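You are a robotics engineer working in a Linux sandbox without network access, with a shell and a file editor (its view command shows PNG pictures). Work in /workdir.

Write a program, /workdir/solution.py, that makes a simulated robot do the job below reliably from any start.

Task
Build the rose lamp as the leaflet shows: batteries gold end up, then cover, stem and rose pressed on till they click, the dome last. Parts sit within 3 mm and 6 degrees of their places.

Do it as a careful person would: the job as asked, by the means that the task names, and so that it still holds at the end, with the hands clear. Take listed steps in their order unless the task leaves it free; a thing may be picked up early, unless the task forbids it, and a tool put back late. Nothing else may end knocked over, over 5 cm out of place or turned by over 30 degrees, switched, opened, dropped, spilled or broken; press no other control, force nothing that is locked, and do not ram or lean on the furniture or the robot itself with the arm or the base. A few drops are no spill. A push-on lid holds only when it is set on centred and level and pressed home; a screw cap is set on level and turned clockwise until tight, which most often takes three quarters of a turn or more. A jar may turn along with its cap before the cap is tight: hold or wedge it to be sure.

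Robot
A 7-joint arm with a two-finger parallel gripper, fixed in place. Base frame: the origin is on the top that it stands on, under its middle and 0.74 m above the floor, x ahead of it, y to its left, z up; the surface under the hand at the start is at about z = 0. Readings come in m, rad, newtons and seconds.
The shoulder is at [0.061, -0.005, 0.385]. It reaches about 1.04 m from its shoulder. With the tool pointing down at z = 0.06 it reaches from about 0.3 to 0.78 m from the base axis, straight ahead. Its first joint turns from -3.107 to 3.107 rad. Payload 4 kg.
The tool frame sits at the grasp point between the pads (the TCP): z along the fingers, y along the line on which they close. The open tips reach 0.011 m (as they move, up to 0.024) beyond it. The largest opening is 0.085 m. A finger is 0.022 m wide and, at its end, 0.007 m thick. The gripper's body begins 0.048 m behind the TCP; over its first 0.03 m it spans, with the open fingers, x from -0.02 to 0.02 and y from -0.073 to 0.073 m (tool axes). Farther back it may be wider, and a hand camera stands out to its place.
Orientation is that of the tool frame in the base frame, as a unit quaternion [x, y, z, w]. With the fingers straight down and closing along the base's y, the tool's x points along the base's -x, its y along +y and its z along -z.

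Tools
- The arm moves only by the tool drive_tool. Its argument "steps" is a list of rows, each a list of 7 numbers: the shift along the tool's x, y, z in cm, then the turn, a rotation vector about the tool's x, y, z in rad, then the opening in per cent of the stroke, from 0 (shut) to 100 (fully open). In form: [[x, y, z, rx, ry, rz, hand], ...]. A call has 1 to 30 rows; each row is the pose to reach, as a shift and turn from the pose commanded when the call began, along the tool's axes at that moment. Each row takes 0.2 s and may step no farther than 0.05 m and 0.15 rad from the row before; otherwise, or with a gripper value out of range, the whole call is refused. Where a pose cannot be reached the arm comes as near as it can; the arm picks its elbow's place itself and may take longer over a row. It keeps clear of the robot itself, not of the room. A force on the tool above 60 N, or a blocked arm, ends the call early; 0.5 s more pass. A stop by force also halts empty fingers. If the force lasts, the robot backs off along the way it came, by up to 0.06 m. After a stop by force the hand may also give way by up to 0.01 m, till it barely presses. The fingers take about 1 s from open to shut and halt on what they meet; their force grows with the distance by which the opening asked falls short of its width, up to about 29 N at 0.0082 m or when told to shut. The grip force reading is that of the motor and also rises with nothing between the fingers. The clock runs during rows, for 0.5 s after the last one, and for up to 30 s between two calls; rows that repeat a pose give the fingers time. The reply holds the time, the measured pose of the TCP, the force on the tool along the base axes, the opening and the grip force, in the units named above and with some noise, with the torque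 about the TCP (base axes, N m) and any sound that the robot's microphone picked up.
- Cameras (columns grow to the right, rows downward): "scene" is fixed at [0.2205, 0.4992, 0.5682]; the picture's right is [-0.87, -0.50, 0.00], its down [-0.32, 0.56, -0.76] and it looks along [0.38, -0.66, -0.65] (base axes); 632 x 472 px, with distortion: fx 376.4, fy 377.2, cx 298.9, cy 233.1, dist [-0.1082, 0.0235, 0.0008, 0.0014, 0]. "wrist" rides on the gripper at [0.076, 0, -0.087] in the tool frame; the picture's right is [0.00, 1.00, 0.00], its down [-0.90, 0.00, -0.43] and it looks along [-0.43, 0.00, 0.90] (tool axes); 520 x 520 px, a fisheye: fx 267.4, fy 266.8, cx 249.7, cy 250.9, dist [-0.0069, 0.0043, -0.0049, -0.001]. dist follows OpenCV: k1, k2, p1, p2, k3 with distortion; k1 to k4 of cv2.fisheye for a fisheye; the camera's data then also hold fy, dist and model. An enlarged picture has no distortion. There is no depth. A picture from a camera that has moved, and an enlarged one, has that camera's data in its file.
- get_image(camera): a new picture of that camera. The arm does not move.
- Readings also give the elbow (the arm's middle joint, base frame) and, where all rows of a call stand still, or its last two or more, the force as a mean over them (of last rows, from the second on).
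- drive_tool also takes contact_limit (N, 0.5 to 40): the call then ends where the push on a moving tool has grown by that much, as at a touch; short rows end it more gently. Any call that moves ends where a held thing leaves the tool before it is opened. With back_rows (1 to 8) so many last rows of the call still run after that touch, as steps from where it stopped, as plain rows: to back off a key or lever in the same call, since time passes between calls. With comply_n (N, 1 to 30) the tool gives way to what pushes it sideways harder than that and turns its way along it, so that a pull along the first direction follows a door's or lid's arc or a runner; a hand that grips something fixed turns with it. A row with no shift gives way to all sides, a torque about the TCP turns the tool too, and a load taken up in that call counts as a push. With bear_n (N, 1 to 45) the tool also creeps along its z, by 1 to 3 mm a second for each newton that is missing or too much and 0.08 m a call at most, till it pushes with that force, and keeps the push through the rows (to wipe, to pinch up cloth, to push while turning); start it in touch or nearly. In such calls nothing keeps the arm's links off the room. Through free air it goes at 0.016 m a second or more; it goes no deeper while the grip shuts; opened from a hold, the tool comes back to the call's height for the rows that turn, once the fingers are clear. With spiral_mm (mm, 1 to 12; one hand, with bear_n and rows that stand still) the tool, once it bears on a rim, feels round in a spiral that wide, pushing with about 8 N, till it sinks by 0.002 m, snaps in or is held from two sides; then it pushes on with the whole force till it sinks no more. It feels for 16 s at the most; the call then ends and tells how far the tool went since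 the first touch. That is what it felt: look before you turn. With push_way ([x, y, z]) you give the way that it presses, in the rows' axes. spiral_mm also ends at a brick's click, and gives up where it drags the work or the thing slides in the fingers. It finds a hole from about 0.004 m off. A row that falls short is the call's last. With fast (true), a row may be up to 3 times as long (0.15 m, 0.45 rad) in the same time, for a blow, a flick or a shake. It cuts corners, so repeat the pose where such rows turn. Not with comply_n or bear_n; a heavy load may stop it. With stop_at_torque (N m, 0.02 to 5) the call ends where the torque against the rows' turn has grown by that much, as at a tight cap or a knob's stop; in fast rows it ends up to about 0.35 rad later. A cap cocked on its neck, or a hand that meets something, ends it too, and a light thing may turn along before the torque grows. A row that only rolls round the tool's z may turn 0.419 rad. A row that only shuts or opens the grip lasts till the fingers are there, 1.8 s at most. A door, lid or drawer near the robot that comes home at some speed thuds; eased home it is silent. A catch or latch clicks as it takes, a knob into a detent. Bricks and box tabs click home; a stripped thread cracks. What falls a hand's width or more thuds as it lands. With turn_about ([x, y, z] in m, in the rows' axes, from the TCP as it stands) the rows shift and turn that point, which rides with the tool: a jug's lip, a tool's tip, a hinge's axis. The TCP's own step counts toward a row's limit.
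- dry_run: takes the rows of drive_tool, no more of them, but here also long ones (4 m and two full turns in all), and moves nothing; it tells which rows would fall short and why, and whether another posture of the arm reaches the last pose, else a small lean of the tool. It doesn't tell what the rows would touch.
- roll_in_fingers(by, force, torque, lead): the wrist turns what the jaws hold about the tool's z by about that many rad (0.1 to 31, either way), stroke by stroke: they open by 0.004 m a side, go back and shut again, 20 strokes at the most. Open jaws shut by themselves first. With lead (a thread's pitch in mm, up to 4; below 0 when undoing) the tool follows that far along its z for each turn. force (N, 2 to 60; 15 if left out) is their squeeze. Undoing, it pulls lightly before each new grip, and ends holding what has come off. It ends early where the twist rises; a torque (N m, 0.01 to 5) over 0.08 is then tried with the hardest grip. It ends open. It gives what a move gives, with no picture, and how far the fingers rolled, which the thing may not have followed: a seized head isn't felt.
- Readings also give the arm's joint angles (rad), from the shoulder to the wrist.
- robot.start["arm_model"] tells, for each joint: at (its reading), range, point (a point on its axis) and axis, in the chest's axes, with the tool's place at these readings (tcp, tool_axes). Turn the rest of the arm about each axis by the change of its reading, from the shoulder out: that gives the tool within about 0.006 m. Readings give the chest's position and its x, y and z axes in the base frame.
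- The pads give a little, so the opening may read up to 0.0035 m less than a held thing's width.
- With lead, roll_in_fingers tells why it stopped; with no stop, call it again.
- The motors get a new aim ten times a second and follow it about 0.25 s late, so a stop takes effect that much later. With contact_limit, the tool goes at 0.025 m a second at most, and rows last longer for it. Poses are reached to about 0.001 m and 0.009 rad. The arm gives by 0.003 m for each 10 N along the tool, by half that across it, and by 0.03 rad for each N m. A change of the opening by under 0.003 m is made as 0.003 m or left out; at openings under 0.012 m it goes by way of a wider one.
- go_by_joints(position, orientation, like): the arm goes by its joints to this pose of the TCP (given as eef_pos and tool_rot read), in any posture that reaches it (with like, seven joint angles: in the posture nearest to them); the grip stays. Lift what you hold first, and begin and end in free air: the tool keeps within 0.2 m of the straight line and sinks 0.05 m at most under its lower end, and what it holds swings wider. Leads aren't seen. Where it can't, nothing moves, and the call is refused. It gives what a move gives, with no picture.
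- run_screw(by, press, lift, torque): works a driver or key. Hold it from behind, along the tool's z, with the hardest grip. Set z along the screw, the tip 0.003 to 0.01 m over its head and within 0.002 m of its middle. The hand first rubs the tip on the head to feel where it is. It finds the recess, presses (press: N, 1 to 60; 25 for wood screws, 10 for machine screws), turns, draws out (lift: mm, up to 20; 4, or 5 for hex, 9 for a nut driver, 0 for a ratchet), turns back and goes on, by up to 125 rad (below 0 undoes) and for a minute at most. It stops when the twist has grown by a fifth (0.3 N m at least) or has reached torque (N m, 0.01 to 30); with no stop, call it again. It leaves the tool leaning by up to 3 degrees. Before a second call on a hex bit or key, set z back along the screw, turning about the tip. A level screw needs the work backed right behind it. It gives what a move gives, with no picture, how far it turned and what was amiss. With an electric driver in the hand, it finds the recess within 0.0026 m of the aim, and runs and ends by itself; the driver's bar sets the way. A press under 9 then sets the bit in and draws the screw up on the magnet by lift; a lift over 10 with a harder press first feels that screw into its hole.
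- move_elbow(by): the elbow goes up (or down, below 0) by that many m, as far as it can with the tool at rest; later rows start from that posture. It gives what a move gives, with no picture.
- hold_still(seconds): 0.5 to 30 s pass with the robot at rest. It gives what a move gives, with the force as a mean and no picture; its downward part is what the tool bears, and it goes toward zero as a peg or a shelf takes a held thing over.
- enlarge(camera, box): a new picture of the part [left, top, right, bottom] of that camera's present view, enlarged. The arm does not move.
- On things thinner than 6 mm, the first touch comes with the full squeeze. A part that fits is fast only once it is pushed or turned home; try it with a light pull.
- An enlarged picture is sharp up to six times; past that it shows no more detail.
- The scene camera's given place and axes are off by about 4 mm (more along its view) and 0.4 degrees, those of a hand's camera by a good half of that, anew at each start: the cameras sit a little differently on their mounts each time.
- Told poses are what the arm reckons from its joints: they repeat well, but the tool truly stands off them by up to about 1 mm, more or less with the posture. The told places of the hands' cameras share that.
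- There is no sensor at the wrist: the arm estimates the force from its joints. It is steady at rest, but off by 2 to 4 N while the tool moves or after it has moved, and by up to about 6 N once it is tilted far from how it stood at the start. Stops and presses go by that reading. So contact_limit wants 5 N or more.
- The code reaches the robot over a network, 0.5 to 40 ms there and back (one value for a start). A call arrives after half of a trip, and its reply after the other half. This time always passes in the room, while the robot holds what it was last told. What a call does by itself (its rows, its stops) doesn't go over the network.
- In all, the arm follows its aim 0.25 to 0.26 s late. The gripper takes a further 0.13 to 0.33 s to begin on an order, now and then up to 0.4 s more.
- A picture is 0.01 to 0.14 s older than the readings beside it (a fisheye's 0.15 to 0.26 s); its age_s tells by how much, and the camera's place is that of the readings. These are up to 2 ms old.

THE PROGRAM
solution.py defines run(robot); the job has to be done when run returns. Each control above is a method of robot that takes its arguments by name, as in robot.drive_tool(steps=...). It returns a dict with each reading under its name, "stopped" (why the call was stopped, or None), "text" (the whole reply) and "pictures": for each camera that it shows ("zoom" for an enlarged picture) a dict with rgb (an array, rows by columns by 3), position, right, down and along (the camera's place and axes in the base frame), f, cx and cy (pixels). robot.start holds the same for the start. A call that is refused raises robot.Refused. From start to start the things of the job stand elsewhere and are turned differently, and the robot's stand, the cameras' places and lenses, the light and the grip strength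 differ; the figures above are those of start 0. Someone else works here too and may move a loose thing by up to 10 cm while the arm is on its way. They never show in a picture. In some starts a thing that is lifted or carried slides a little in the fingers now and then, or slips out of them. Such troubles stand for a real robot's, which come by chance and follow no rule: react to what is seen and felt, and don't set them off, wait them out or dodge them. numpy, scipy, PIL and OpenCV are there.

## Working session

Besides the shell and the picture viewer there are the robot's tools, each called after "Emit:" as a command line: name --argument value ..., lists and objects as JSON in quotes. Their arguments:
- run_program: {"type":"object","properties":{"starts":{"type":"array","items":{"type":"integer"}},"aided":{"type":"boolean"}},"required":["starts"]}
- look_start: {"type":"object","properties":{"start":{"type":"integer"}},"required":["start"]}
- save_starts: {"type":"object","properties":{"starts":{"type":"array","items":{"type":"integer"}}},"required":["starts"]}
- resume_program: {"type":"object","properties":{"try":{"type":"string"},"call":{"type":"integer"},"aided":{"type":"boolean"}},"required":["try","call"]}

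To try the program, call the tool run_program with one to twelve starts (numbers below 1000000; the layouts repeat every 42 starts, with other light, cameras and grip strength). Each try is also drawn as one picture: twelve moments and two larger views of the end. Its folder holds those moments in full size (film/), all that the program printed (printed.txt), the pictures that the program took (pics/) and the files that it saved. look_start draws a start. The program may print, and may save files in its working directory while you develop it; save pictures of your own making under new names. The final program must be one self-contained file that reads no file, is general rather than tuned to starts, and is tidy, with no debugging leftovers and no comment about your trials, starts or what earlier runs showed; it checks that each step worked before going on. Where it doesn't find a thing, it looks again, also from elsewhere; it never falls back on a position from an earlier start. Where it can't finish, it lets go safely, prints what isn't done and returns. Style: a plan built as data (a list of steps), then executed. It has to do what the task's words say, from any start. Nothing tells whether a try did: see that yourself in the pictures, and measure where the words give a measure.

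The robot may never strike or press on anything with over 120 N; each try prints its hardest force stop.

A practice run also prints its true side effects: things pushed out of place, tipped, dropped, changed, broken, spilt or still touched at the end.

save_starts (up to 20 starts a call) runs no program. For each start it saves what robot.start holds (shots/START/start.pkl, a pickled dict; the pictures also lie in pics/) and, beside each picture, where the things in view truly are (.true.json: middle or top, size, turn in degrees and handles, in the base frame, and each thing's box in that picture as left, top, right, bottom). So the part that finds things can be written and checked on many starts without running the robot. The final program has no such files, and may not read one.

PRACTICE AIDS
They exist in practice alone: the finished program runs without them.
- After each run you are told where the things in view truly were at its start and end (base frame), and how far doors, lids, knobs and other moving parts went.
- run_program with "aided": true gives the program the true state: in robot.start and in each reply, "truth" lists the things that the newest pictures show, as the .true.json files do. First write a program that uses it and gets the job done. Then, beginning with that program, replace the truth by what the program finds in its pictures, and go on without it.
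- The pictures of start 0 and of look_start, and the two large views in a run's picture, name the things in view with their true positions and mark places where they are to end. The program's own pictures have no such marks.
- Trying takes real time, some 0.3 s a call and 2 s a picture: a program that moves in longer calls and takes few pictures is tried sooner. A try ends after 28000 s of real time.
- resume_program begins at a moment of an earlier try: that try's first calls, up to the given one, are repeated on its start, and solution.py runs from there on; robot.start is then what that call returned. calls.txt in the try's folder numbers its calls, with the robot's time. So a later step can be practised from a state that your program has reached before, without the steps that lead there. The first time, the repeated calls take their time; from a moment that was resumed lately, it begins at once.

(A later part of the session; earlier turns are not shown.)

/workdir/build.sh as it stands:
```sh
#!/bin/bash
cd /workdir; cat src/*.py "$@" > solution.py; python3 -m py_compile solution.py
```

```bash
cd /workdir && cat src/j_job.py
```

```text
# ---------------------------------------------------------------- the job

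# gates:  the heights above its seat at which the part's foot passes into something narrow
# forces: the pushes (N) that are tried in turn to bring it home
# play:   how far the part may hang from where it is seen to be in the fingers
Step = namedtuple("Step", "title part seat gates forces clicks play", defaults=[0.004])

PLAN = [
    *[Step("put battery %d in, gold end up" % k, "battery", Pose(well + 0.006 * UP), (0.034,), (7,), False)
      for k, well in enumerate(WELLS, 1)],
    Step("press the cover on", "cover", Pose(FELT * UP), (0.023, 0.006), (16, 20, 24), True),
    Step("press the stem on", "stem", Pose(0.060 * UP), (0.011,), (14, 18, 22), True),
    *[Step("push leaf %d into its slot" % k, "leaf", Pose(slot + 0.022 * UP), (0.012,), (9, 12), False)
      for k, slot in enumerate(SLOTS, 1)],
    Step("press the rose on", "rose", Pose(0.093 * UP), (0.011,), (14, 18, 22), True),
    Step("set the dome over it all", "dome", Pose(0.027 * UP), (0.108, 0.007), (5,), False, 0.011),
]
TRIES = 4  # after so many misses, a part is moved elsewhere and taken anew


class Builder:
    """Carries out the steps of the plan."""

    def __init__(self, robot):
        self.scout = Scout(robot)
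        self.arm, self.eye, self.room = self.scout.arm, self.scout.eye, self.scout.room
        self.first_hold = None  # the held part's pose in the tool's axes, as it was picked up

    def seat(self, step):
        if self.room.base is None:
            raise Trouble("the base is not to be found")
        return self.room.base.pose @ step.seat

    def fetch(self, step):
        """Picks up a part for a step. Where it can't be got at, picks up what is in the way or draws the part out."""
        room, seat = self.room, self.seat(step)

        def effort(thing):
            away = np.linalg.norm((thing.centre - seat.p)[:2])
            if away < 0.07:
                return away
            move = Planner(room, thing).move(thing.pose, seat)
            return 1 + move.cost if move else np.inf

        if not room.loose(step.part):
            raise Trouble("no %s is to be found" % step.part)
        thing = min(room.loose(step.part), key=effort)
        near = [other for other in room.things if other.seat is None and other is not thing
                and np.linalg.norm(other.centre - thing.centre) < other.radius + thing.radius + 0.03]
        if not all(self.scout.measure(other) for other in [other for other in near if not other.views] + [thing]):
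            raise Trouble("a part is no longer where it was")
        for slack in (0.0, 0.0015, 0.003) if thing.misses < TRIES or thing.name == "dome" else ():
            move = Planner(room, thing, slack=slack).next_move(None if thing.toppled else seat)
            if move:
                return self.pick(thing, move)
            for other in near:
                if other.name not in ("base", "leaf") and Planner(room, thing, other, slack).next_move(seat):
                    move = Planner(room, other, slack=slack).next_move(None)
                    if move:
                        return self.pick(other, move)
        thing.misses = 0
        way = thing.name != "dome" and Planner(room, thing).drag()
        if not way:
            raise Trouble("the %s can't be got at" % step.part)
        self.drag(thing, *way)

    def drag(self, thing, start, end):
        """Draws a part along with the shut fingertips on top of it."""
        arm, shift = self.arm, end.p - start.p
        self.room.drags.append(shift)
        self.scout.travel(start.raised(HOP))
        arm.grip(0.0)
        arm.feel(start.raised(-0.01), 5, 0.001)
        arm.bear(6, [arm.pose] * 20)
        arm.bear(6, line(arm.pose, arm.pose.moved(shift), 0.004))
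        thing.pose, thing.views = thing.pose.moved(shift), []
        self.back_off()

    def is_clear(self, tool, gap):
        """Whether the hand, with its load or else with narrowed fingers, has this much room at a pose."""
        room = self.room
        return room.clearance(Solids(room.solids()), tool, self.arm.opening if room.held else NARROW, room.load()) > gap

    def pick(self, thing, move):
        """Takes a last look at a part from just above it, grips it, checks the grip and lifts it."""
        arm, room, scout = self.arm, self.room, self.scout
        hold = move.stance.tool.inv() @ thing.pose
        thing.misses += 1
        over = [move.stance.tool.raised(HOP + more) for more in (0.0, 0.02, 0.04)]
        scout.travel(next((pose for pose in over if self.is_clear(pose, 0.004)), over[-1]))
        arm.grip(move.stance.opening)
        view = self.eye.zoom(thing.centre, thing.radius + 0.015)
        if not scout.is_there(thing, view):
            raise Trouble("the %s is no longer where it was" % thing.name)
        scout.refit(thing, thing.views + [view], 0.003)
        tool = thing.pose @ hold.inv()
        arm.settle(tool.raised(HOP - 0.01))
        arm.feel(tool, 7, 0.002)
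        if arm.pose.p[2] > tool.p[2] + 0.002:
            raise Trouble("the fingers met something beside the %s" % thing.name)
        tips = tool.at([[side * PAD, 0, tip_reach(move.grasp.width)] for side in (-1, 1)])
        if tips[:, 2].min() < thing.floor + 0.001:  # a flat part: the tips have to slide on what it lies on
            arm.feel(tool.raised(-0.005), 5, 0.0005)
            swing_out = tip_reach(move.grasp.width) - tip_reach(move.stance.opening)
            arm.go(arm.pose.raised(-swing_out * tool.axis[2] - 0.0003))
        miss = arm.pose.inv() @ tool
        width = arm.grip(0.0)
        if not max(0.001, move.grasp.width - 0.005) < width < move.grasp.width + 0.004:
            arm.grip(move.stance.opening)
            raise Trouble("the fingers did not shut on the %s" % thing.name)
        hold = Pose(miss.p * [1, 0, 1], rot_y(turn_of(miss.R)[1])) @ hold
        if thing.name == "leaf" and thing.pose.p[2] < BOARD_TOP - 0.01 < thing.floor:
            room.slots.append(room.board.inv() @ thing.pose)
        room.held, room.grasp = thing, Grasp(hold.inv(), move.grasp.width, 0.0)
        self.first_hold, thing.misses, arm.clicked = hold, 0, False
        arm.follow(room.ascent(arm.pose, arm.pose.p[2] + HOP, 0.005)[1:])

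    def check_hold(self):
        """Looks how the part sits in the fingers, where it may have slid or turned."""
        room, tool = self.room, self.arm.pose
        thing = room.held
        held = tool @ room.grasp.tool.inv()
        view = self.eye.zoom(held.at([0, 0, min(thing.length / 2, 0.025)]), min(thing.radius, 0.055) + 0.012)
        pads = tool @ Pose([0, 0, tip_reach(room.grasp.width) - 0.008])
        turns = 0.05 * np.arange(-12, 13) if thing.name == "dome" else (0.0, 0.2, -0.2, 0.45, -0.45)
        starts = [pads @ Pose([0, 0, 0], rot_y(turn)) @ pads.inv() @ held.raised(-slide)
                  for slide, turn in product((0.0, 0.006, 0.012), turns)
                  if room.grasp.width > 0.005]  # an edge shows neither
        leeway = [0.001, 0.0003, 0.001, 0.005, 0.02, 0.005]
        fits = [fit_outline(thing.kind.shape, start, [view], leeway, pads, 0.004, room.screens(thing))
                for start in [tool @ self.first_hold] + starts]
        thing.pose = max(fits, key=lambda fit: fit[1] + 0.25 * (fit is fits[0]))[0]
        room.grasp = room.grasp._replace(tool=thing.pose.inv() @ tool)

    def note_slide(self, slide):
        """Takes in that the held part hangs so much lower than was thought."""
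        arm, room = self.arm, self.room
        self.first_hold = arm.pose.inv() @ (arm.pose @ room.grasp.tool.inv()).raised(-slide)
        room.grasp = room.grasp._replace(tool=self.first_hold.inv())

    def sound(self, tool, aside, depth):
        """Touches the held leaf down beside a slot to feel how far it has slid in the fingers.
        Gives the tool's pose with the leaf in the slot."""
        arm, beside = self.arm, tool.moved(0.004 * aside)
        arm.go(beside.raised(arm.pose.p[2] - tool.p[2]))
        slide = arm.pose.p[2] - tool.p[2] - depth if arm.feel(beside.raised(depth - 0.004), 6, 0.001) else 0.0
        self.note_slide(slide)
        arm.go(beside.raised(slide + depth + 0.005))
        return tool.raised(slide)

    def tool_for(self, target, near):
        """The tool pose, close to a given one, that brings the held part to a target."""
        hold = self.room.grasp.tool.inv()
        if self.room.held.name == "leaf":
            R = max(target.R @ turns_about_z(2) @ hold.R.T, key=lambda axes: np.sum(axes * near.R))
        else:
            R = swing((near @ hold).axis, target.axis) @ near.R
        return Pose(target.p - R @ hold.p, R)

    def line_up(self, step, tool):
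        """Looks at the base and the held part together. Gives the tool's pose with the part in its seat."""
        room, scout = self.room, self.scout
        before = room.base.pose
        self.check_hold()
        share = scout.refit(room.base, [scout.masked(self.eye.zoom(before.at(FELT * UP), 0.07))], 0.004)
        if share < 0.22 or np.linalg.norm(room.base.pose.p - before.p) > 0.004:
            room.set_base(before)
            room.base.views = []
            raise Trouble("the base is no longer where it was")
        # Seen from low down, a shift along the line of sight can't be told from a change of height.
        sight = unit(before.p - self.arm.pose.at(CAMERA.p)) * [1, 1, 0]
        room.set_base(room.base.pose.moved(-sight * (sight @ (room.base.pose.p - before.p))))
        goal = self.tool_for(self.seat(step), tool)
        if np.linalg.norm(goal.p - tool.p) > step.play + 0.001 or angle_between(goal.axis, tool.axis) > 0.08:
            raise Trouble("the %s has slid in the fingers" % step.part)
        return goal

    def hover(self, step, tool, gate):
        """Brings the held part's foot to just above a gate. Gives the tool's pose with the part in its seat."""
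        arm = self.arm
        if arm.feel(tool.raised(gate + 0.004), 7, 0.002):
            early = arm.pose.p[2] - tool.p[2] - gate
            if early < 0.016:
                self.note_slide(early)
            raise Trouble("the %s touched down early" % step.part)
        tool = self.line_up(step, tool)
        arm.settle(tool.raised(gate + 0.003))
        return tool

    def tap_in(self, tool, across, depth):
        """Finds a slot by touching down step by step across it. A leaf that is held by its edges would only
        swivel if it were slid about."""
        arm = self.arm
        for k in sorted(range(-5, 6), key=abs):
            aside = tool.moved(0.0007 * k * across)
            arm.settle(aside.raised(depth + 0.003))
            arm.feel(aside.raised(-0.001), 5, 0.0006)
            if arm.pose.p[2] < tool.p[2] + depth - 0.0035:
                return
            arm.go(aside.raised(depth + 0.003))
        raise Trouble("the leaf's tab does not find the slot")

    def insert(self, step, stance):
        """Lowers the held part into its seat and pushes it home."""
        arm = self.arm
        self.scout.travel(stance.tool.raised(step.gates[0] + 0.02))
        tool = self.line_up(step, stance.tool)
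        if step.part == "leaf":
            tool = self.sound(tool, self.room.base.pose.R @ unit(step.seat.p * [1, 1, 0]), step.gates[0])
        for gate in step.gates:
            tool = self.hover(step, tool, gate)
        entered = tool.p[2] + np.clip(step.gates[-1] - 0.0035, 0.0025, 0.012)
        arm.clicked = False
        if step.part == "leaf" and self.room.grasp.width > 0.005:
            self.tap_in(tool, self.seat(step).R[:, 0], step.gates[-1])
        else:
            arm.feel(tool.raised(-0.001), 9, 0.001)
        for force in step.forces:
            if not arm.clicked and arm.pose.p[2] > entered:
                arm.bear(step.forces[0], spiral_mm=4)
            if not arm.clicked:
                arm.bear(force)
            if not step.clicks and arm.pose.p[2] < tool.p[2] + 0.001:
                break
        if arm.clicked:  # the catch takes a little short of home
            arm.bear(step.forces[0])
        if not arm.clicked and arm.pose.p[2] > max(entered, tool.p[2] + step.play):
            self.room.base.views = []
            raise Trouble("the %s does not go in" % step.part)
        if step.part == "stem" and not arm.clicked and arm.pose.p[2] < tool.p[2] + 0.002:
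            self.room.held.misses = TRIES
            raise Trouble("the stem goes in without a click, so it may be upside down")

    def release(self, opening):
        arm, room = self.arm, self.room
        room.held.pose = arm.pose @ room.grasp.tool.inv()
        room.held.misses = 0
        room.held = room.grasp = None
        arm.grip(opening)
        self.back_off()

    def back_off(self):
        """Goes straight up from the work and narrows the empty fingers."""
        for height in (HOP, 0.02, 0.02):
            if not self.is_clear(self.arm.pose, 0.012):
                self.scout.rise(height)
        if self.room.held is None:
            self.arm.asked = NARROW

    def put_down(self, move):
        """Puts the held part on the table or, if it is a leaf, back into the board."""
        arm, thing = self.arm, self.room.held
        floor = BOARD_TOP * self.room.may_rest(move.end.p, BOARD_TOP)
        self.scout.travel(move.stance.tool.raised(HOP))
        self.check_hold()
        tool = self.tool_for(move.end, move.stance.tool)
        if floor:
            across, depth = move.end.R[:, 0], thing.kind.sockets[floor] / 1000
            self.tap_in(self.sound(tool, across, depth), across, depth)
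        else:
            arm.settle(tool.raised(0.02))
            arm.feel(tool.raised(-0.002), 5, 0.0007)
        self.release(move.stance.opening)
        thing.pose, thing.floor, thing.views = move.end, floor, []

    def set_down(self):
        """Lowers the held part onto whatever is under it and lets go of it there."""
        arm = self.arm
        self.room.held.views = []
        arm.feel(arm.pose.raised(-arm.pose.p[2]), 5, 0.002)
        self.release(arm.opening + 0.01)

    def place_for(self, seat):
        """The best move for the held part, or None."""
        moves = (Planner(self.room, self.room.held, slack=slack).next_move(seat) for slack in (0.002, 0.005))
        return next(filter(None, moves), None)

    def put_aside(self):
        """Carries the held part, as high over all else as the arm can, to a free place on the table."""
        arm, move = self.arm, self.place_for(None)
        if move is None:
            return self.set_down()
        for over in map(move.stance.tool.raised, (0.16, 0.12, 0.08)):
            path = self.room.route(arm.pose, over, arm.opening, over.p[2])
            if path:
                self.scout.travel(over, path)
                break
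        self.put_down(move)

    def press_down(self, step, thing):
        """Presses on a part's top with the shut fingers till it clicks."""
        arm = self.arm
        top = Grasp(Pose([0, 0, thing.length + tip_reach(0)], aim(0)), 0.0, 0.0)
        stance = Planner(self.room, thing).stance(top, self.seat(step))
        if stance:
            self.scout.travel(stance.tool.raised(0.025))
            arm.grip(0.0)
            arm.feel(stance.tool.raised(-0.002), 9, 0.001)
            for force in (*step.forces, 30):
                if not arm.clicked:
                    arm.bear(force)
            self.back_off()

    def inspect(self, step, thing, count=2):
        """Looks how a part sits. Gives how far it is beside its seat, how far above it, and its tilt."""
        room, scout = self.room, self.scout
        thing.pose = self.seat(step)
        point = thing.middle if thing.kind.sockets else thing.centre
        views = scout.close_views(thing, point, thing.radius + 0.015, count)
        if not views:
            raise Trouble("the %s can't be seen from anywhere" % thing.name)
        scout.refit(room.base, [self.eye.zoom(room.base.centre, 0.075)], 0.004)
        seat = self.seat(step)
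        leeway = [0.002, 0.002, 0.003, 0.04, 0.04, 0.04 if thing.name == "leaf" else 1e-4]
        starts = scout.dome_poses(thing, views) if thing.name == "dome" else [seat, seat.raised(step.gates[-1] / 2)]
        fits = [fit_outline(thing.kind.shape, start, views, leeway, start, 0.006, room.screens(thing))
                for start in starts]
        thing.pose, share = max(fits, key=lambda fit: fit[1] + 0.1 * (fit is fits[0]), default=(seat, 0.0))
        off = thing.centre - seat.at([0, 0, thing.length / 2])
        return (np.hypot(*off[:2]), off[2], angle_between(thing.pose.axis, UP)) if share > 0.18 else (np.inf,) * 3

    def deliver(self, step):
        """Takes the held part to its seat or, for a new grasp, to the table."""
        room = self.room
        thing = room.held
        if thing.toppled:  # it may swing in the fingers, so it is stood up first
            return self.put_aside()
        seat = self.seat(step) if thing.name == step.part else None
        thing.misses += 1
        move = self.place_for(seat if thing.misses <= TRIES else None)
        if move is None:
            self.set_down()
            raise Trouble("there was no good place for the %s as it was held" % thing.name)
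        if move.end is not seat:
            return self.put_down(move)
        self.insert(step, move.stance)
        thing.seat = step.seat
        self.release(move.stance.opening)

    def confirm(self, step, thing):
        """Makes sure that a part has clicked or, if it has no catch, sits within 3 mm and 6 degrees of its place."""
        arm = self.arm
        for count in (2, 4):
            beside, above, tilt = self.inspect(step, thing, count)
            if step.clicks and not arm.clicked and beside < 0.006 and tilt < rad(15):
                self.press_down(step, thing)
            if arm.clicked if step.clicks else np.hypot(beside, above) < 0.003 and tilt < rad(6):
                thing.pose = self.seat(step)
                return
        thing.seat, thing.floor, thing.views = None, max(thing.kind.sockets, default=0.0), []
        raise Trouble("the %s does not sit right" % thing.name)

    def recover(self, step):
        """After a mishap: finds out whether the hand still holds its part, and gets clear of the work.
        A part that was lost right over its seat is looked for there first."""
        arm, room, thing = self.arm, self.room, self.room.held
        arm.now = arm.robot.hold_still(seconds=1.0)
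        if thing and arm.opening < room.grasp.width / 2:
            room.held = room.grasp = None
            if thing.name == step.part and room.base and np.linalg.norm((thing.pose.p - self.seat(step).p)[:2]) < 0.01:
                thing.seat, thing.pose = step.seat, self.seat(step)
            else:
                room.things.remove(thing)
        self.back_off()

    def perform(self, step):
        """Works at one step, trying again after mishaps, till its part is seen or heard to be in place."""
        room = self.room
        room.dead_ends, room.drags, mishap = [], [], False
        for _ in range(20):
            if self.arm.knocks > 3:
                raise Trouble("something is in the arm's way")
            if self.scout.searches > 2:
                raise Trouble("searched in vain for: " + ", ".join(filter(room.missing, KIT)))
            try:
                if mishap:
                    self.recover(step)
                    mishap = False
                placed = [thing for thing in room.things if thing.seat is step.seat]
                if placed:
                    return self.confirm(step, placed[0])
                if room.base and not room.base.views:
                    if room.held and room.held.name == "dome":  # the base is hard to make out through the glass
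                        self.put_aside()
                    self.scout.measure(room.base)
                if room.held is None or room.base is None:
                    self.scout.take_stock()
                if room.held is None:
                    self.fetch(step)
                if room.held:
                    self.deliver(step)
            except (Trouble, self.arm.robot.Refused) as trouble:
                print("%s: %s" % (step.title, trouble))
                mishap = True
        raise Trouble("it failed too often")

    def let_go(self, step):
        """Gives up a step: puts down what is still held, on the free table or else right under the hand."""
        with suppress(Exception):
            self.recover(step)
            if self.room.held:
                self.put_aside()
        if self.room.held:
            self.set_down()


def run(robot):
    """Works through the plan and leaves the hand clear of the lamp."""
    builder, to_do = Builder(robot), list(PLAN)
    try:
        while to_do:
            builder.perform(to_do[0])
            print("Done:", to_do.pop(0).title)
    except Exception as trouble:  # whatever stops the job, the hand has to let go safely
        print("Stopped: %s. Not done: %s." % (trouble, "; ".join(step.title for step in to_do)))
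    try:
        if to_do:
            builder.let_go(to_do[0])
        builder.scout.rise(0.25 - builder.arm.pose.p[2])
    except (Trouble, robot.Refused) as trouble:
        print("The hand could not get clear: %s." % trouble)
```

```bash
cd /workdir && awk '/STEP press the stem/,/STEP push leaf 1/' runs/048_start324/log.txt | cut -c1-210; echo ------; awk '/STEP press the stem/,/STEP push leaf 1/' runs/048_start178/log.txt | cut -c1-210
```

```text
[296 p66 472/526s] STEP press the stem on
[305 p69 484/543s]   board 3 share 0.73 moved [ 1.1  0.2 -0. ] rot [-0.  -0.  -0.1]
[313 p71 501/561s]   measure stem True floor 0.0 share 0.54 err[-0.5 -0.4  0. ] tilt 90/91 yaw 112/112.0 
[313 p71 501/599s]   pick stem w12 c0.7 lean 5 roll 5 ease 0.31 op 28 to [290.9 541.    6. ]
[324 p72 530/609s]   picked: last look share 0.64 moved [-0.  -0.1  0. ] rot [ 0.   0.  -0.3] op 12.1 g 30.9
[324 p72 530/629s]   put down c0.1 lean 0 roll -0 ease 0.58 op 28 [290.9 541.    6. ] [ 0.9 -0.5  0. ]
[327 p73 545/638s]    hold share 0.86 best 0.86 moved [0.3 0.  0.5] rot [-0.   0.2  0.1] err[-0.3 -0.8 -1. ] tilt 90/91 yaw -30/-111.0
[349 p77 581/660s]   board 4 share 0.75 moved [-1.   0.1 -0. ] rot [ 0.  -0.   0.2]
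[357 p79 593/670s]   measure stem True floor 0.0 share 0.83 err[-0.2 -0.8  0. ] tilt 90/91 yaw -30/-113.0 
[357 p79 593/671s]   pick stem w12 c0.8 lean 50 roll -0 ease 0.62 op 28 to [267.7 190.3  60. ]
[372 p80 614/680s]       drive_tool {} p [324.5 521.   60.4] F [-0.7, 0.3, 1.5] op 0.0  the held thing left the tool 
[372 p80 614/680s] TROUBLE the part slipped out of the fingers
[384 p83 632/691s]   board 3 share 0.75 moved [-0.5 -0.2 -0. ] rot [ 0.  -0.  -0.1]
[396 p87 648/704s]   found 7 ['stem[304 532   6]'] missing []
[404 p89 661/714s]   measure stem True floor 0.0 share 0.55 err[-0.3 -0.7  0. ] tilt 90/91 yaw -29/-106.0 
[404 p89 661/715s]   pick stem w12 c0.8 lean 50 roll 0 ease 0.62 op 28 to [267.7 190.3  60. ]
[421 p90 690/726s]   picked: last look share 0.58 moved [-0.1  0.1  0. ] rot [-0.  -0.  -0.1] op 11.6 g 30.9
[421 p90 690/726s]   insert c0.5 lean 40 roll 0 ease 0.86 op 28
[422 p90 691/727s]       drive_tool {} p [307.8 464.1  78.6] F [0.1, 1.4, 0.9] op 0.0  the held thing left the tool 
[422 p90 691/727s] TROUBLE the part slipped out of the fingers
[434 p93 707/736s]   board 3 share 0.74 moved [ 0.2  0.1 -0. ] rot [0. 0. 0.]
[448 p97 725/749s]   found 7 ['stem[268 487   6]'] missing []
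[456 p99 739/758s]   measure stem True floor 0.0 share 0.54 err[ 0.1 -0.7  0. ] tilt 90/91 yaw -56/-146.0 
[456 p99 739/758s]   pick stem w12 c0.6 lean 40 roll -0 ease 0.27 op 28 to [267.7 190.3  60. ]
[475 p100 768/770s]   picked: last look share 0.63 moved [-0.4 -0.7  0. ] rot [-0.  -0.   1.6] op 11.6 g 31.1
[475 p100 768/770s]   insert c0.8 lean 50 roll 0 ease 0.82 op 28
[496 p101 787/784s]    hold share 0.56 best 0.56 moved [0.1 0.  1.8] rot [-0.1  0.5  0.1] err[-1.7  0.5 -0.5] tilt 1/1 yaw -11/136.0
[498 p102 789/785s]    base share 0.58 moved [-1.4  0.2  0. ] rot [ 0.   0.  -0.1] err[ 0.  -0.7  0. ] tilt 0/0 yaw 26/26.0
[501 p103 792/789s]    hold share 0.56 best 0.63 moved [-0.2  0.2 -0.3] rot [ 0.  -0.1 -0.1] err[-1.   0.2  0.3] tilt 0/2 yaw -12/136.0
[503 p104 793/791s]    base share 0.56 moved [-0.6  0.2  0. ] rot [-0.  -0.   0.2] err[-0.2 -0.6  0. ] tilt 0/0 yaw 26/26.0
[508 p104 800/795s]       drive_tool {'contact_limit': 9} p [289.6 186.4 103.2] F [0.0, 0.1, 0.4] op 11.6  touch 
[509 p104 803/797s]       drive_tool {'bear_n': 14} p [289.3 186.5  98.3] F [-0.1, -1.3, 13.8] op 11.6  snap
[510 p104 805/799s]       drive_tool {'bear_n': 14} p [289.3 186.5  98.3] F [-0.4, -1.2, 13.8] op 11.6  
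[510 p104 805/799s]   inserted True left [-0.1  0.5 -0.3] F [-0.4, -1.2, 13.8]
[523 p107 821/808s]   seated 0.8 0.8 1.1 shares 0.56 0.55 err[ 0.1 -0.7  0.9] tilt 1/1 yaw 26/136.0
[523 p107 821/808s] STEP push leaf 1 into its slot
------
[297 p66 485/516s] STEP press the stem on
[305 p68 496/525s]   board 2 share 0.69 moved [-0.5 -0.8 -0. ] rot [ 0.   0.  -0.1]
[315 p70 514/550s]   measure dome True floor 0.0 share 0.52 err[-0.4 -0.3 -0.5] tilt 0/0 yaw 0/-167.0 
[322 p72 531/566s]   measure stem True floor 0.0 share 0.45 err[-0.2 -0.2 -0. ] tilt 90/91 yaw -153/-153.0 
[322 p72 531/567s]   pick stem w12 c1.1 lean 40 roll -0 ease 0.55 op 19 to [377.6 -43.6  60. ]
[342 p73 561/579s]   picked: last look share 0.56 moved [-0.2  0.  -0. ] rot [-0.   0.   0.4] op 11.6 g 32.7
[342 p73 561/579s]   insert c0.8 lean 50 roll -0 ease 0.84 op 28
[353 p74 575/590s]    hold share 0.50 best 0.50 moved [ 1.3  0.6 -0.2] rot [-0.1  1.1  0. ] err[2.5 2.8 0.9] tilt 1/9 yaw 57/55.0
[353 p74 575/590s]    DRIFT stem [-0.6 -0.1  3.7] -9
[355 p75 576/593s]    base share 0.71 moved [ 0.1 -1.6  0. ] rot [-0.   0.  -0.5] err[ 0.1 -0.7  0. ] tilt 0/0 yaw -19/-19.0
[358 p76 580/598s]    hold share 0.39 best 0.41 moved [-0.8 -0.4  0.5] rot [ 0.1 -1.  -0. ] err[2.  3.1 1.4] tilt 1/7 yaw 56/55.0
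[358 p76 580/598s]    DRIFT stem [-0.6  0.2  3.9] -6
[360 p77 581/600s]    base share 0.70 moved [-0.8 -0.9  0. ] rot [-0.   0.  -0.2] err[-0.3 -1.   0. ] tilt 0/0 yaw -20/-19.0
[365 p77 587/604s]       drive_tool {'contact_limit': 9} p [389.7 -27.3 107.5] F [2.0, -1.3, 1.0] op 10.7  touch 
[366 p77 590/606s]       drive_tool {'bear_n': 14, 'spiral_mm': 4} p [388.9 -23.4 103.2] F [2.7, 0.9, -0.9] op 0.0  the held thing left the tool thud
[366 p77 590/606s] TROUBLE the part slipped out of the fingers
[378 p80 606/618s]   seated inf inf inf shares 0.02 0.05 err[54.3 98.  75.7] tilt 1/91 yaw -19/-120.0
[394 p85 629/636s]   seated inf inf inf shares 0.05 0.05 err[56.8 94.4 77.2] tilt 2/91 yaw -19/-120.0
[394 p85 629/636s] TROUBLE the stem does not sit right
[401 p87 639/643s]   board 2 share 0.91 moved [ 0.6  1.3 -0. ] rot [ 0.  -0.   0.1]
[414 p90 661/656s]   measure stem False floor 0.018 share 0.10 err[54.3 95.6 77.2] tilt 2/91 yaw -19/-120.0 
[430 p94 681/670s]   found 6 ['stem[ 323 -140    6]'] missing []
[438 p96 697/682s]   measure stem False floor 0.0 share 0.00 err[-79.4 -25.6   0. ] tilt 90/91 yaw -180/-89.0 
[438 p96 697/682s] TROUBLE a part is no longer where it was
[445 p98 708/689s]   board 2 share 0.74 moved [-0.7 -0.6 -0. ] rot [ 0. -0.  0.]
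[453 p100 720/700s]   measure dome True floor 0.0 share 0.54 err[-0.5 -0.4 -0.5] tilt 0/0 yaw -0/-167.0 
[465 p104 737/712s]   found 6 ['stem[ 400 -113    6]'] missing []
[475 p106 753/725s]   measure stem True floor 0.0 share 0.61 err[-0.1 -0.2  0. ] tilt 90/91 yaw 0/-89.0 
[475 p106 753/743s]   pick stem w44 c1.7 lean 15 roll 0 ease 0.24 op 60 to [580.  58.   6.]
[490 p107 791/755s]   picked: last look share 0.60 moved [0.1 0.3 0. ] rot [-0.  -0.  -0.5] op 44.1 g 32.0
[490 p107 791/766s]   put down c0.1 lean 5 roll -0 ease 0.59 op 60 [580.  58.   6.] [0. 1. 0.]
[493 p108 805/773s]    hold share 0.82 best 0.95 moved [2.  0.7 1.7] rot [ 0.   0.4 -0.1] err[ 1.1 -0.4  0.5] tilt 90/91 yaw 90/1.0
[493 p108 805/773s]    DRIFT stem [0.9 0.3 2.5] -1
[498 p108 816/779s]       drive_tool {'contact_limit': 5} p [586.5  81.   25.9] F [-1.5, 0.5, -1.4] op 44.1  touch 
[509 p111 831/788s]   board 3 share 0.76 moved [ 0.6  1.8 -0. ] rot [ 0. -0. -0.]
[517 p113 844/800s]   measure stem True floor 0.0 share 0.63 err[-0.2 -0.7  0. ] tilt 90/91 yaw 90/1.0 
[517 p113 844/801s]   pick stem w12 c0.8 lean 50 roll -0 ease 0.51 op 28 to [377.8 -43.3  60. ]
[534 p114 874/811s]   picked: last look share 0.56 moved [-0.1 -0.3  0. ] rot [ 0. -0. -0.] op 11.6 g 32.5
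[534 p114 874/811s]   insert c0.5 lean 40 roll -0 ease 0.87 op 28
[539 p115 883/817s]    hold share 0.80 best 0.90 moved [1.5 0.7 2.4] rot [-0.2  0.2  0.1] err[-0.8  0.9 -0.3] tilt 0/0 yaw 128/12.0
[539 p115 883/817s]    DRIFT stem [2.  0.5 1.3] 0
[541 p116 884/819s]    base share 0.66 moved [-0.5  0.1  0. ] rot [ 0.  -0.   0.3] err[-0.6  0.6  0. ] tilt 0/0 yaw -19/-19.0
[544 p117 887/822s]    hold share 0.77 best 0.84 moved [-0.3 -0.3 -0.4] rot [ 0.1  0.4 -0. ] err[-0.8  0.7 -0.7] tilt 0/0 yaw 128/11.0
[546 p118 888/824s]    base share 0.65 moved [-0.3 -0.   0. ] rot [ 0.  -0.   0.1] err[-0.9  0.5  0. ] tilt 0/0 yaw -19/-19.0
[551 p118 896/828s]       drive_tool {'contact_limit': 9} p [389.5 -58.3 105.5] F [1.6, 0.4, -1.6] op 11.6  touch 
[552 p118 899/829s]       drive_tool {'bear_n': 14} p [389.8 -58.5 100.4] F [-1.5, -2.0, 14.2] op 11.6  snap
[553 p118 901/831s]       drive_tool {'bear_n': 14} p [389.8 -58.5 100.4] F [-1.5, -1.9, 14.2] op 11.6  
[553 p118 901/831s]   inserted True left [ 0.4  0.2 -0.6] F [-1.5, -1.9, 14.2]
[568 p121 920/841s]   seated 0.6 1.0 0.7 shares 0.29 0.31 err[ 0.1 -0.5  1. ] tilt 1/1 yaw -19/12.0
[568 p121 920/841s] STEP push leaf 1 into its slot
```

```bash
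cd /workdir && ./build.sh && awk 'length>120' solution.py; cat src/*.py > tmp/plain.py; python3 tmp/unused.py; grep -n "truth\|open(\|pickle\|import " solution.py; cp solution.py tmp/final_048.py; rm -rf tmp/src_048; cp -r src tmp/src_048; wc -l solution.py
```

```text
unused def run
no doc __init__ 13
2:from collections import namedtuple
3:from contextlib import suppress
4:from functools import lru_cache
5:from itertools import product, takewhile
7:import cv2
8:import numpy as np
9:from scipy.spatial.transform import Rotation
2121 solution.py
```

Emit:
run_program --starts '[330,331,332,333,334,335,336,337,338,339,340,341]'

```text
start 330: the program ran to its end; ended at 1042 s after 636 calls; force stops 0; side effects: none; picture: runs/049_start330/film.png
truly, at the start (base frame, m): lamp base middle [0.445, 0.025, 0.02], turned -73.0 degrees; battery middle [0.491, 0.317, 0.025], turned -60.0 degrees; battery middle [0.503, 0.431, 0.025], turned 58.0 degrees; battery middle [0.678, 0.316, 0.025], turned -162.0 degrees; leaf pick middle [0.675, 0.18, 0.042], turned -135.0 degrees; leaf pick middle [0.633, 0.138, 0.042], turned -135.0 degrees; lamp dome middle [0.407, -0.202, 0.072], turned 15.0 degrees; battery cover middle [0.651, 0.056, 0.037], turned -135.0 degrees; light stem middle [0.503, 0.203, 0.024], turned -147.0 degrees; lamp rose middle [0.733, 0.228, 0.02], turned -14.0 degrees; rose lamp leaflet middle [0.738, -0.095, 0.133], turned -135.0 degrees; lamp parts board middle [0.612, 0.159, 0.009], turned -135.0 degrees
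truly, at the end (base frame, m): lamp base middle [0.445, 0.025, 0.02], turned -73.0 degrees; leaf pick middle [0.457, -0.012, 0.058], turned 107.0 degrees; leaf pick middle [0.434, 0.062, 0.058], turned -73.0 degrees; lamp dome middle [0.446, 0.025, 0.099], turned 46.0 degrees; battery cover middle [0.445, 0.025, 0.053], turned 164.0 degrees; light stem middle [0.445, 0.025, 0.082], turned -57.0 degrees; lamp rose middle [0.446, 0.025, 0.113], turned 119.0 degrees; lamp parts board middle [0.611, 0.159, 0.009], turned -135.0 degrees; rose lamp leaflet middle [0.738, -0.095, 0.133], turned -135.0 degrees
Done: put battery 1 in, gold end up
Done: put battery 2 in, gold end up
Done: put battery 3 in, gold end up
Done: press the cover on
Done: press the stem on
Done: push leaf 1 into its slot
Done: push leaf 2 into its slot
Done: press the rose on
Done: set the dome over it all

start 331: the program ran to its end; ended at 1071 s after 660 calls; force stops 0; side effects: none; picture: runs/049_start331/film.png
truly, at the start (base frame, m): lamp base middle [0.389, 0.217, 0.02], turned -115.0 degrees; battery middle [0.572, 0.538, 0.025], turned -121.0 degrees; battery middle [0.536, 0.511, 0.025], turned -60.0 degrees; battery middle [0.727, 0.419, 0.025], turned -27.0 degrees; leaf pick middle [0.64, 0.357, 0.042], turned -135.0 degrees; leaf pick middle [0.598, 0.315, 0.042], turned -135.0 degrees; lamp dome middle [0.354, 0.023, 0.072], turned 135.0 degrees; battery cover middle [0.615, 0.233, 0.037], turned -135.0 degrees; light stem middle [0.516, 0.332, 0.029], turned -135.0 degrees; lamp rose middle [0.636, 0.485, 0.02], turned 13.0 degrees; rose lamp leaflet middle [0.693, 0.078, 0.133], turned -135.0 degrees; lamp parts board middle [0.576, 0.336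, 0.009], turned -135.0 degrees
truly, at the end (base frame, m): lamp base middle [0.39, 0.217, 0.02], turned -115.0 degrees; leaf pick middle [0.374, 0.182, 0.058], turned 65.0 degrees; leaf pick middle [0.406, 0.252, 0.058], turned 65.0 degrees; lamp dome middle [0.39, 0.218, 0.099], turned 165.0 degrees; battery cover middle [0.39, 0.217, 0.053], turned -64.0 degrees; light stem middle [0.39, 0.217, 0.082], turned -127.0 degrees; lamp rose middle [0.391, 0.217, 0.113], turned -139.0 degrees; lamp parts board middle [0.576, 0.336, 0.009], turned -135.0 degrees; rose lamp leaflet middle [0.693, 0.078, 0.133], turned -135.0 degrees
Done: put battery 1 in, gold end up
Done: put battery 2 in, gold end up
Done: put battery 3 in, gold end up
Done: press the cover on
Done: press the stem on
Done: push leaf 1 into its slot
Done: push leaf 2 into its slot
Done: press the rose on
set the dome over it all: the part slipped out of the fingers
Done: set the dome over it all

start 332: the program ran to its end; ended at 1255 s after 736 calls; force stops 0; side effects: none; picture: runs/049_start332/film.png
truly, at the start (base frame, m): lamp base middle [0.49, 0.112, 0.02], turned -154.0 degrees; battery middle [0.57, 0.403, 0.025], turned 84.0 degrees; battery middle [0.527, 0.391, 0.025], turned 60.0 degrees; battery middle [0.569, 0.272, 0.029], turned -135.0 degrees; leaf pick middle [0.746, 0.251, 0.042], turned -135.0 degrees; leaf pick middle [0.704, 0.208, 0.042], turned -135.0 degrees; lamp dome middle [0.483, -0.106, 0.072], turned 134.0 degrees; battery cover middle [0.721, 0.127, 0.037], turned -135.0 degrees; light stem middle [0.783, 0.322, 0.006], turned -37.0 degrees; lamp rose middle [0.839, 0.271, 0.02], turned -143.0 degrees; rose lamp leaflet middle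 [0.799, -0.028, 0.133], turned -135.0 degrees
truly, at the end (base frame, m): lamp base middle [0.491, 0.112, 0.02], turned -154.0 degrees; leaf pick middle [0.456, 0.096, 0.058], turned 26.0 degrees; leaf pick middle [0.525, 0.129, 0.058], turned 26.0 degrees; lamp dome middle [0.49, 0.113, 0.099], turned 164.0 degrees; battery cover middle [0.491, 0.112, 0.053], turned 119.0 degrees; light stem middle [0.491, 0.112, 0.082], turned 77.0 degrees; lamp rose middle [0.491, 0.112, 0.113], turned 112.0 degrees; lamp parts board middle [0.683, 0.23, 0.009], turned -135.0 degrees; rose lamp leaflet middle [0.799, -0.028, 0.133], turned -135.0 degrees
Done: put battery 1 in, gold end up
Done: put battery 2 in, gold end up
Done: put battery 3 in, gold end up
Done: press the cover on
Done: press the stem on
Done: push leaf 1 into its slot
Done: push leaf 2 into its slot
Done: press the rose on
Done: set the dome over it all

start 333: the program ran to its end; ended at 1249 s after 738 calls; force stops 0; side effects: none; picture: runs/049_start333/film.png
truly, at the start (base frame, m): lamp base middle [0.424, 0.053, 0.02], turned -137.0 degrees; battery middle [0.523, 0.3, 0.025], turned -118.0 degrees; battery middle [0.67, 0.29, 0.025], turned -159.0 degrees; battery middle [0.499, 0.201, 0.029], turned -135.0 degrees; leaf pick middle [0.675, 0.18, 0.042], turned -135.0 degrees; leaf pick middle [0.633, 0.138, 0.042], turned -135.0 degrees; lamp dome middle [0.348, -0.123, 0.072], turned -178.0 degrees; battery cover middle [0.651, 0.056, 0.037], turned -135.0 degrees; light stem middle [0.75, 0.253, 0.006], turned -136.0 degrees; lamp rose middle [0.768, 0.17, 0.02], turned 136.0 degrees; lamp parts board middle [0.612, 0.159, 0.009], turned -135.0 degrees
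truly, at the end (base frame, m): lamp base middle [0.424, 0.053, 0.02], turned -137.0 degrees; leaf pick middle [0.397, 0.026, 0.058], turned 44.0 degrees; leaf pick middle [0.452, 0.079, 0.058], turned -137.0 degrees; lamp dome middle [0.425, 0.053, 0.099], turned -140.0 degrees; battery cover middle [0.424, 0.053, 0.053], turned -84.0 degrees; light stem middle [0.425, 0.053, 0.082], turned -31.0 degrees; lamp rose middle [0.426, 0.053, 0.113], turned -82.0 degrees; lamp parts board middle [0.612, 0.159, 0.009], turned -135.0 degrees; rose lamp leaflet middle [0.753, -0.07, 0.133], turned -136.0 degrees
Done: put battery 1 in, gold end up
Done: put battery 2 in, gold end up
Done: put battery 3 in, gold end up
Done: press the cover on
press the stem on: the part slipped out of the fingers
Done: press the stem on
Done: push leaf 1 into its slot
Done: push leaf 2 into its slot
Done: press the rose on
Done: set the dome over it all

start 334: the program ran to its end; ended at 1440 s after 846 calls; force stops 0; side effects: none; picture: runs/049_start334/film.png
truly, at the start (base frame, m): lamp base middle [0.361, 0.128, 0.02], turned -39.0 degrees; battery middle [0.523, 0.424, 0.025], turned 151.0 degrees; battery middle [0.556, 0.392, 0.025], turned -40.0 degrees; battery middle [0.659, 0.332, 0.025], turned -166.0 degrees; leaf pick middle [0.605, 0.251, 0.042], turned -135.0 degrees; leaf pick middle [0.562, 0.209, 0.042], turned -135.0 degrees; lamp dome middle [0.341, -0.066, 0.072], turned 36.0 degrees; battery cover middle [0.58, 0.127, 0.037], turned -135.0 degrees; light stem middle [0.602, 0.33, 0.006], turned -75.0 degrees; lamp rose middle [0.694, 0.216, 0.038], turned -177.0 degrees; lamp parts board middle [0.541, 0.23, 0.009], turned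 -135.0 degrees
truly, at the end (base frame, m): lamp base middle [0.268, 0.11, 0.02], turned -37.0 degrees; leaf pick middle [0.298, 0.087, 0.058], turned -37.0 degrees; leaf pick middle [0.237, 0.133, 0.058], turned -37.0 degrees; lamp dome middle [0.267, 0.111, 0.099], turned 57.0 degrees; battery cover middle [0.268, 0.11, 0.053], turned -72.0 degrees; lamp rose middle [0.268, 0.11, 0.113], turned 69.0 degrees; lamp parts board middle [0.541, 0.23, 0.009], turned -135.0 degrees; rose lamp leaflet middle [0.657, -0.028, 0.133], turned -135.0 degrees
Done: put battery 1 in, gold end up
put battery 2 in, gold end up: the battery has slid in the fingers
put battery 2 in, gold end up: the battery has slid in the fingers
put battery 2 in, gold end up: the battery has slid in the fingers
Done: put battery 2 in, gold end up
Done: put battery 3 in, gold end up
Done: press the cover on
Done: press the stem on
Done: push leaf 1 into its slot
Done: push leaf 2 into its slot
Done: press the rose on
Done: set the dome over it all

start 335: the program ran to its end; ended at 1044 s after 629 calls; force stops 0; side effects: none; picture: runs/049_start335/film.png
truly, at the start (base frame, m): lamp base middle [0.468, 0.076, 0.02], turned 175.0 degrees; battery middle [0.498, 0.423, 0.025], turned -13.0 degrees; battery middle [0.541, 0.403, 0.025], turned -119.0 degrees; battery middle [0.484, 0.32, 0.025], turned -60.0 degrees; leaf pick middle [0.675, 0.251, 0.042], turned -135.0 degrees; leaf pick middle [0.633, 0.208, 0.042], turned -135.0 degrees; lamp dome middle [0.376, -0.062, 0.072], turned 131.0 degrees; battery cover middle [0.651, 0.127, 0.037], turned -135.0 degrees; light stem middle [0.809, 0.253, 0.006], turned 1.0 degrees; lamp rose middle [0.691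, 0.348, 0.02], turned 16.0 degrees; lamp parts board middle [0.612, 0.23, 0.009], turned -135.0 degrees
truly, at the end (base frame, m): lamp base middle [0.468, 0.076, 0.02], turned 175.0 degrees; leaf pick middle [0.507, 0.073, 0.058], turned 175.0 degrees; leaf pick middle [0.43, 0.08, 0.058], turned -5.0 degrees; lamp dome middle [0.469, 0.077, 0.099], turned 147.0 degrees; battery cover middle [0.468, 0.076, 0.053], turned 156.0 degrees; lamp rose middle [0.469, 0.077, 0.113], turned 151.0 degrees; lamp parts board middle [0.612, 0.23, 0.009], turned -135.0 degrees; rose lamp leaflet middle [0.728, -0.028, 0.133], turned -135.0 degrees
Done: put battery 1 in, gold end up
Done: put battery 2 in, gold end up
Done: put battery 3 in, gold end up
Done: press the cover on
Done: press the stem on
Done: push leaf 1 into its slot
Done: push leaf 2 into its slot
Done: press the rose on
Done: set the dome over it all

start 336: the program ran to its end; ended at 1132 s after 683 calls; force stops 0; side effects: none; picture: runs/049_start336/film.png
truly, at the start (base frame, m): lamp base middle [0.442, -0.002, 0.02], turned 150.0 degrees; battery middle [0.492, 0.315, 0.025], turned -40.0 degrees; battery middle [0.52, 0.385, 0.025], turned 146.0 degrees; battery middle [0.499, 0.201, 0.029], turned -135.0 degrees; leaf pick middle [0.675, 0.18, 0.042], turned -135.0 degrees; leaf pick middle [0.633, 0.138, 0.042], turned -135.0 degrees; lamp dome middle [0.411, -0.201, 0.072], turned 63.0 degrees; battery cover middle [0.651, 0.056, 0.037], turned -135.0 degrees; light stem middle [0.751, 0.221, 0.006], turned -19.0 degrees; lamp rose middle [0.745, 0.139, 0.038], turned 5.0 degrees; rose lamp leaflet middle [0.728, -0.099, 0.133], turned -135.0 degrees; lamp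 parts board middle [0.612, 0.159, 0.009], turned -135.0 degrees
truly, at the end (base frame, m): lamp base middle [0.442, -0.002, 0.02], turned 150.0 degrees; leaf pick middle [0.409, 0.017, 0.058], turned 151.0 degrees; leaf pick middle [0.476, -0.021, 0.058], turned -30.0 degrees; lamp dome middle [0.443, -0.002, 0.099], turned 88.0 degrees; battery cover middle [0.442, -0.002, 0.053], turned 162.0 degrees; lamp rose middle [0.442, -0.002, 0.113], turned -144.0 degrees; lamp parts board middle [0.612, 0.159, 0.009], turned -135.0 degrees; rose lamp leaflet middle [0.728, -0.099, 0.133], turned -135.0 degrees
Done: put battery 1 in, gold end up
Done: put battery 2 in, gold end up
Done: put battery 3 in, gold end up
Done: press the cover on
Done: press the stem on
Done: push leaf 1 into its slot
Done: push leaf 2 into its slot
Done: press the rose on
Done: set the dome over it all

start 337: the program ran to its end; ended at 1453 s after 884 calls; force stops 0; side effects: none; picture: runs/049_start337/film.png
truly, at the start (base frame, m): lamp base middle [0.342, 0.183, 0.02], turned -21.0 degrees; battery middle [0.509, 0.471, 0.025], turned 132.0 degrees; battery middle [0.503, 0.342, 0.029], turned -137.0 degrees; battery middle [0.463, 0.304, 0.029], turned -137.0 degrees; leaf pick middle [0.639, 0.276, 0.042], turned -137.0 degrees; leaf pick middle [0.595, 0.235, 0.042], turned -137.0 degrees; lamp dome middle [0.36, -0.036, 0.072], turned 57.0 degrees; battery cover middle [0.609, 0.153, 0.037], turned -137.0 degrees; light stem middle [0.514, 0.256, 0.029], turned -137.0 degrees; lamp rose middle [0.679, 0.352, 0.02], turned -141.0 degrees; rose lamp leaflet middle [0.693, 0.007, 0.133], turned -135.0 degrees; lamp parts board middle [0.574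, 0.257, 0.009], turned -137.0 degrees
truly, at the end (base frame, m): lamp base middle [0.342, 0.184, 0.02], turned -21.0 degrees; leaf pick middle [0.378, 0.17, 0.058], turned 159.0 degrees; leaf pick middle [0.307, 0.198, 0.058], turned -21.0 degrees; lamp dome middle [0.343, 0.184, 0.099], turned 92.0 degrees; battery cover middle [0.342, 0.184, 0.053], turned -131.0 degrees; light stem middle [0.342, 0.184, 0.082], turned -96.0 degrees; lamp rose middle [0.342, 0.184, 0.113], turned 30.0 degrees; lamp parts board middle [0.575, 0.257, 0.009], turned -137.0 degrees; rose lamp leaflet middle [0.693, 0.007, 0.133], turned -135.0 degrees
Done: put battery 1 in, gold end up
Done: put battery 2 in, gold end up
Done: put battery 3 in, gold end up
Done: press the cover on
Done: press the stem on
Done: push leaf 1 into its slot
Done: push leaf 2 into its slot
press the rose on: the rose does not sit right
Done: press the rose on
set the dome over it all: the part slipped out of the fingers
Done: set the dome over it all

start 338: the program ran to its end; ended at 1004 s after 616 calls; force stops 0; side effects: none; picture: runs/049_start338/film.png
truly, at the start (base frame, m): lamp base middle [0.488, 0.075, 0.02], turned 148.0 degrees; battery middle [0.636, 0.383, 0.025], turned -24.0 degrees; battery middle [0.516, 0.362, 0.025], turned 16.0 degrees; battery middle [0.708, 0.346, 0.025], turned 110.0 degrees; leaf pick middle [0.711, 0.216, 0.042], turned -135.0 degrees; leaf pick middle [0.668, 0.173, 0.042], turned -135.0 degrees; lamp dome middle [0.434, -0.127, 0.072], turned -106.0 degrees; battery cover middle [0.686, 0.092, 0.037], turned -135.0 degrees; light stem middle [0.587, 0.191, 0.029], turned -135.0 degrees; lamp rose middle [0.749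, 0.166, 0.038], turned -130.0 degrees; lamp parts board middle [0.647, 0.194, 0.009], turned -135.0 degrees
truly, at the end (base frame, m): lamp base middle [0.489, 0.075, 0.02], turned 149.0 degrees; leaf pick middle [0.522, 0.055, 0.058], turned 148.0 degrees; leaf pick middle [0.456, 0.095, 0.058], turned 149.0 degrees; lamp dome middle [0.489, 0.076, 0.099], turned -82.0 degrees; battery cover middle [0.489, 0.075, 0.053], turned 138.0 degrees; light stem middle [0.489, 0.075, 0.082], turned -143.0 degrees; lamp rose middle [0.489, 0.075, 0.113], turned 10.0 degrees; lamp parts board middle [0.647, 0.194, 0.009], turned -135.0 degrees; rose lamp leaflet middle [0.763, -0.064, 0.133], turned -135.0 degrees
Done: put battery 1 in, gold end up
Done: put battery 2 in, gold end up
Done: put battery 3 in, gold end up
Done: press the cover on
Done: press the stem on
Done: push leaf 1 into its slot
Done: push leaf 2 into its slot
Done: press the rose on
Done: set the dome over it all

start 339: the program ran to its end; ended at 1144 s after 672 calls; force stops 0; side effects: none; picture: runs/049_start339/film.png
truly, at the start (base frame, m): lamp base middle [0.463, 0.155, 0.02], turned -140.0 degrees; battery middle [0.57, 0.433, 0.025], turned 169.0 degrees; battery middle [0.482, 0.438, 0.025], turned -138.0 degrees; battery middle [0.72, 0.371, 0.025], turned 76.0 degrees; leaf pick middle [0.711, 0.286, 0.042], turned -135.0 degrees; leaf pick middle [0.668, 0.244, 0.042], turned -135.0 degrees; lamp dome middle [0.342, -0.043, 0.072], turned -155.0 degrees; battery cover middle [0.686, 0.162, 0.037], turned -135.0 degrees; light stem middle [0.789, 0.316, 0.006], turned 127.0 degrees; lamp rose middle [0.626, 0.21, 0.038], turned 70.0 degrees
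truly, at the end (base frame, m): lamp base middle [0.464, 0.155, 0.02], turned -140.0 degrees; leaf pick middle [0.434, 0.13, 0.058], turned 39.0 degrees; leaf pick middle [0.493, 0.179, 0.058], turned 40.0 degrees; lamp dome middle [0.464, 0.155, 0.099], turned -134.0 degrees; battery cover middle [0.464, 0.155, 0.053], turned -31.0 degrees; light stem middle [0.464, 0.155, 0.082], turned 126.0 degrees; lamp rose middle [0.464, 0.155, 0.113], turned 4.0 degrees; lamp parts board middle [0.647, 0.265, 0.009], turned -135.0 degrees; rose lamp leaflet middle [0.75, -0.01, 0.133], turned -135.0 degrees
Done: put battery 1 in, gold end up
Done: put battery 2 in, gold end up
Done: put battery 3 in, gold end up
Done: press the cover on
Done: press the stem on
Done: push leaf 1 into its slot
Done: push leaf 2 into its slot
Done: press the rose on
Done: set the dome over it all

start 340: the program ran to its end; ended at 1018 s after 626 calls; force stops 0; side effects: none; picture: runs/049_start340/film.png
truly, at the start (base frame, m): lamp base middle [0.348, -0.142, 0.02], turned -5.0 degrees; battery middle [0.593, -0.013, 0.025], turned 165.0 degrees; battery middle [0.644, -0.039, 0.025], turned -40.0 degrees; battery middle [0.707, -0.136, 0.025], turned -10.0 degrees; leaf pick middle [0.605, -0.3, 0.042], turned -180.0 degrees; leaf pick middle [0.545, -0.3, 0.042], turned 180.0 degrees; lamp dome middle [0.182, -0.286, 0.072], turned -164.0 degrees; battery cover middle [0.5, -0.37, 0.037], turned 180.0 degrees; light stem middle [0.675, -0.237, 0.006], turned 94.0 degrees; lamp rose middle [0.589, -0.375, 0.038], turned 135.0 degrees; lamp parts board middle [0.545, -0.27, 0.009], turned -180.0 degrees
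truly, at the end (base frame, m): lamp base middle [0.348, -0.142, 0.02], turned -4.0 degrees; leaf pick middle [0.386, -0.145, 0.058], turned -5.0 degrees; leaf pick middle [0.31, -0.139, 0.058], turned 176.0 degrees; lamp dome middle [0.348, -0.143, 0.099], turned -118.0 degrees; battery cover middle [0.348, -0.142, 0.053], turned -130.0 degrees; light stem middle [0.348, -0.142, 0.082], turned -106.0 degrees; lamp rose middle [0.348, -0.142, 0.113], turned 50.0 degrees; lamp parts board middle [0.545, -0.27, 0.009], turned 180.0 degrees; rose lamp leaflet middle [0.45, -0.533, 0.133], turned -179.0 degrees
Done: put battery 1 in, gold end up
Done: put battery 2 in, gold end up
Done: put battery 3 in, gold end up
Done: press the cover on
Done: press the stem on
Done: push leaf 1 into its slot
Done: push leaf 2 into its slot
Done: press the rose on
Done: set the dome over it all

start 341: the program ran to its end; ended at 996 s after 613 calls; force stops 0; side effects: none; picture: runs/049_start341/film.png
truly, at the start (base frame, m): lamp base middle [0.342, -0.125, 0.02], turned 48.0 degrees; battery middle [0.776, -0.102, 0.025], turned -161.0 degrees; battery middle [0.704, -0.084, 0.025], turned 58.0 degrees; battery middle [0.628, -0.117, 0.025], turned -89.0 degrees; leaf pick middle [0.705, -0.3, 0.042], turned 180.0 degrees; leaf pick middle [0.645, -0.3, 0.042], turned 180.0 degrees; lamp dome middle [0.31, -0.339, 0.072], turned 177.0 degrees; battery cover middle [0.6, -0.37, 0.037], turned 180.0 degrees; light stem middle [0.6, -0.23, 0.029], turned 180.0 degrees; lamp rose middle [0.778, -0.323, 0.02], turned 17.0 degrees; lamp parts board middle [0.645, -0.27, 0.009], turned -180.0 degrees; rose lamp leaflet middle [0.535, -0.532, 0.133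], turned 179.0 degrees
truly, at the end (base frame, m): lamp base middle [0.343, -0.125, 0.02], turned 48.0 degrees; leaf pick middle [0.369, -0.096, 0.058], turned 48.0 degrees; leaf pick middle [0.317, -0.154, 0.058], turned 48.0 degrees; lamp dome middle [0.343, -0.125, 0.099], turned -163.0 degrees; battery cover middle [0.343, -0.125, 0.053], turned -64.0 degrees; lamp rose middle [0.343, -0.125, 0.113], turned -132.0 degrees; lamp parts board middle [0.645, -0.27, 0.009], turned -180.0 degrees
Done: put battery 1 in, gold end up
Done: put battery 2 in, gold end up
Done: put battery 3 in, gold end up
Done: press the cover on
Done: press the stem on
Done: push leaf 1 into its slot
Done: push leaf 2 into its slot
Done: press the rose on
Done: set the dome over it all
```

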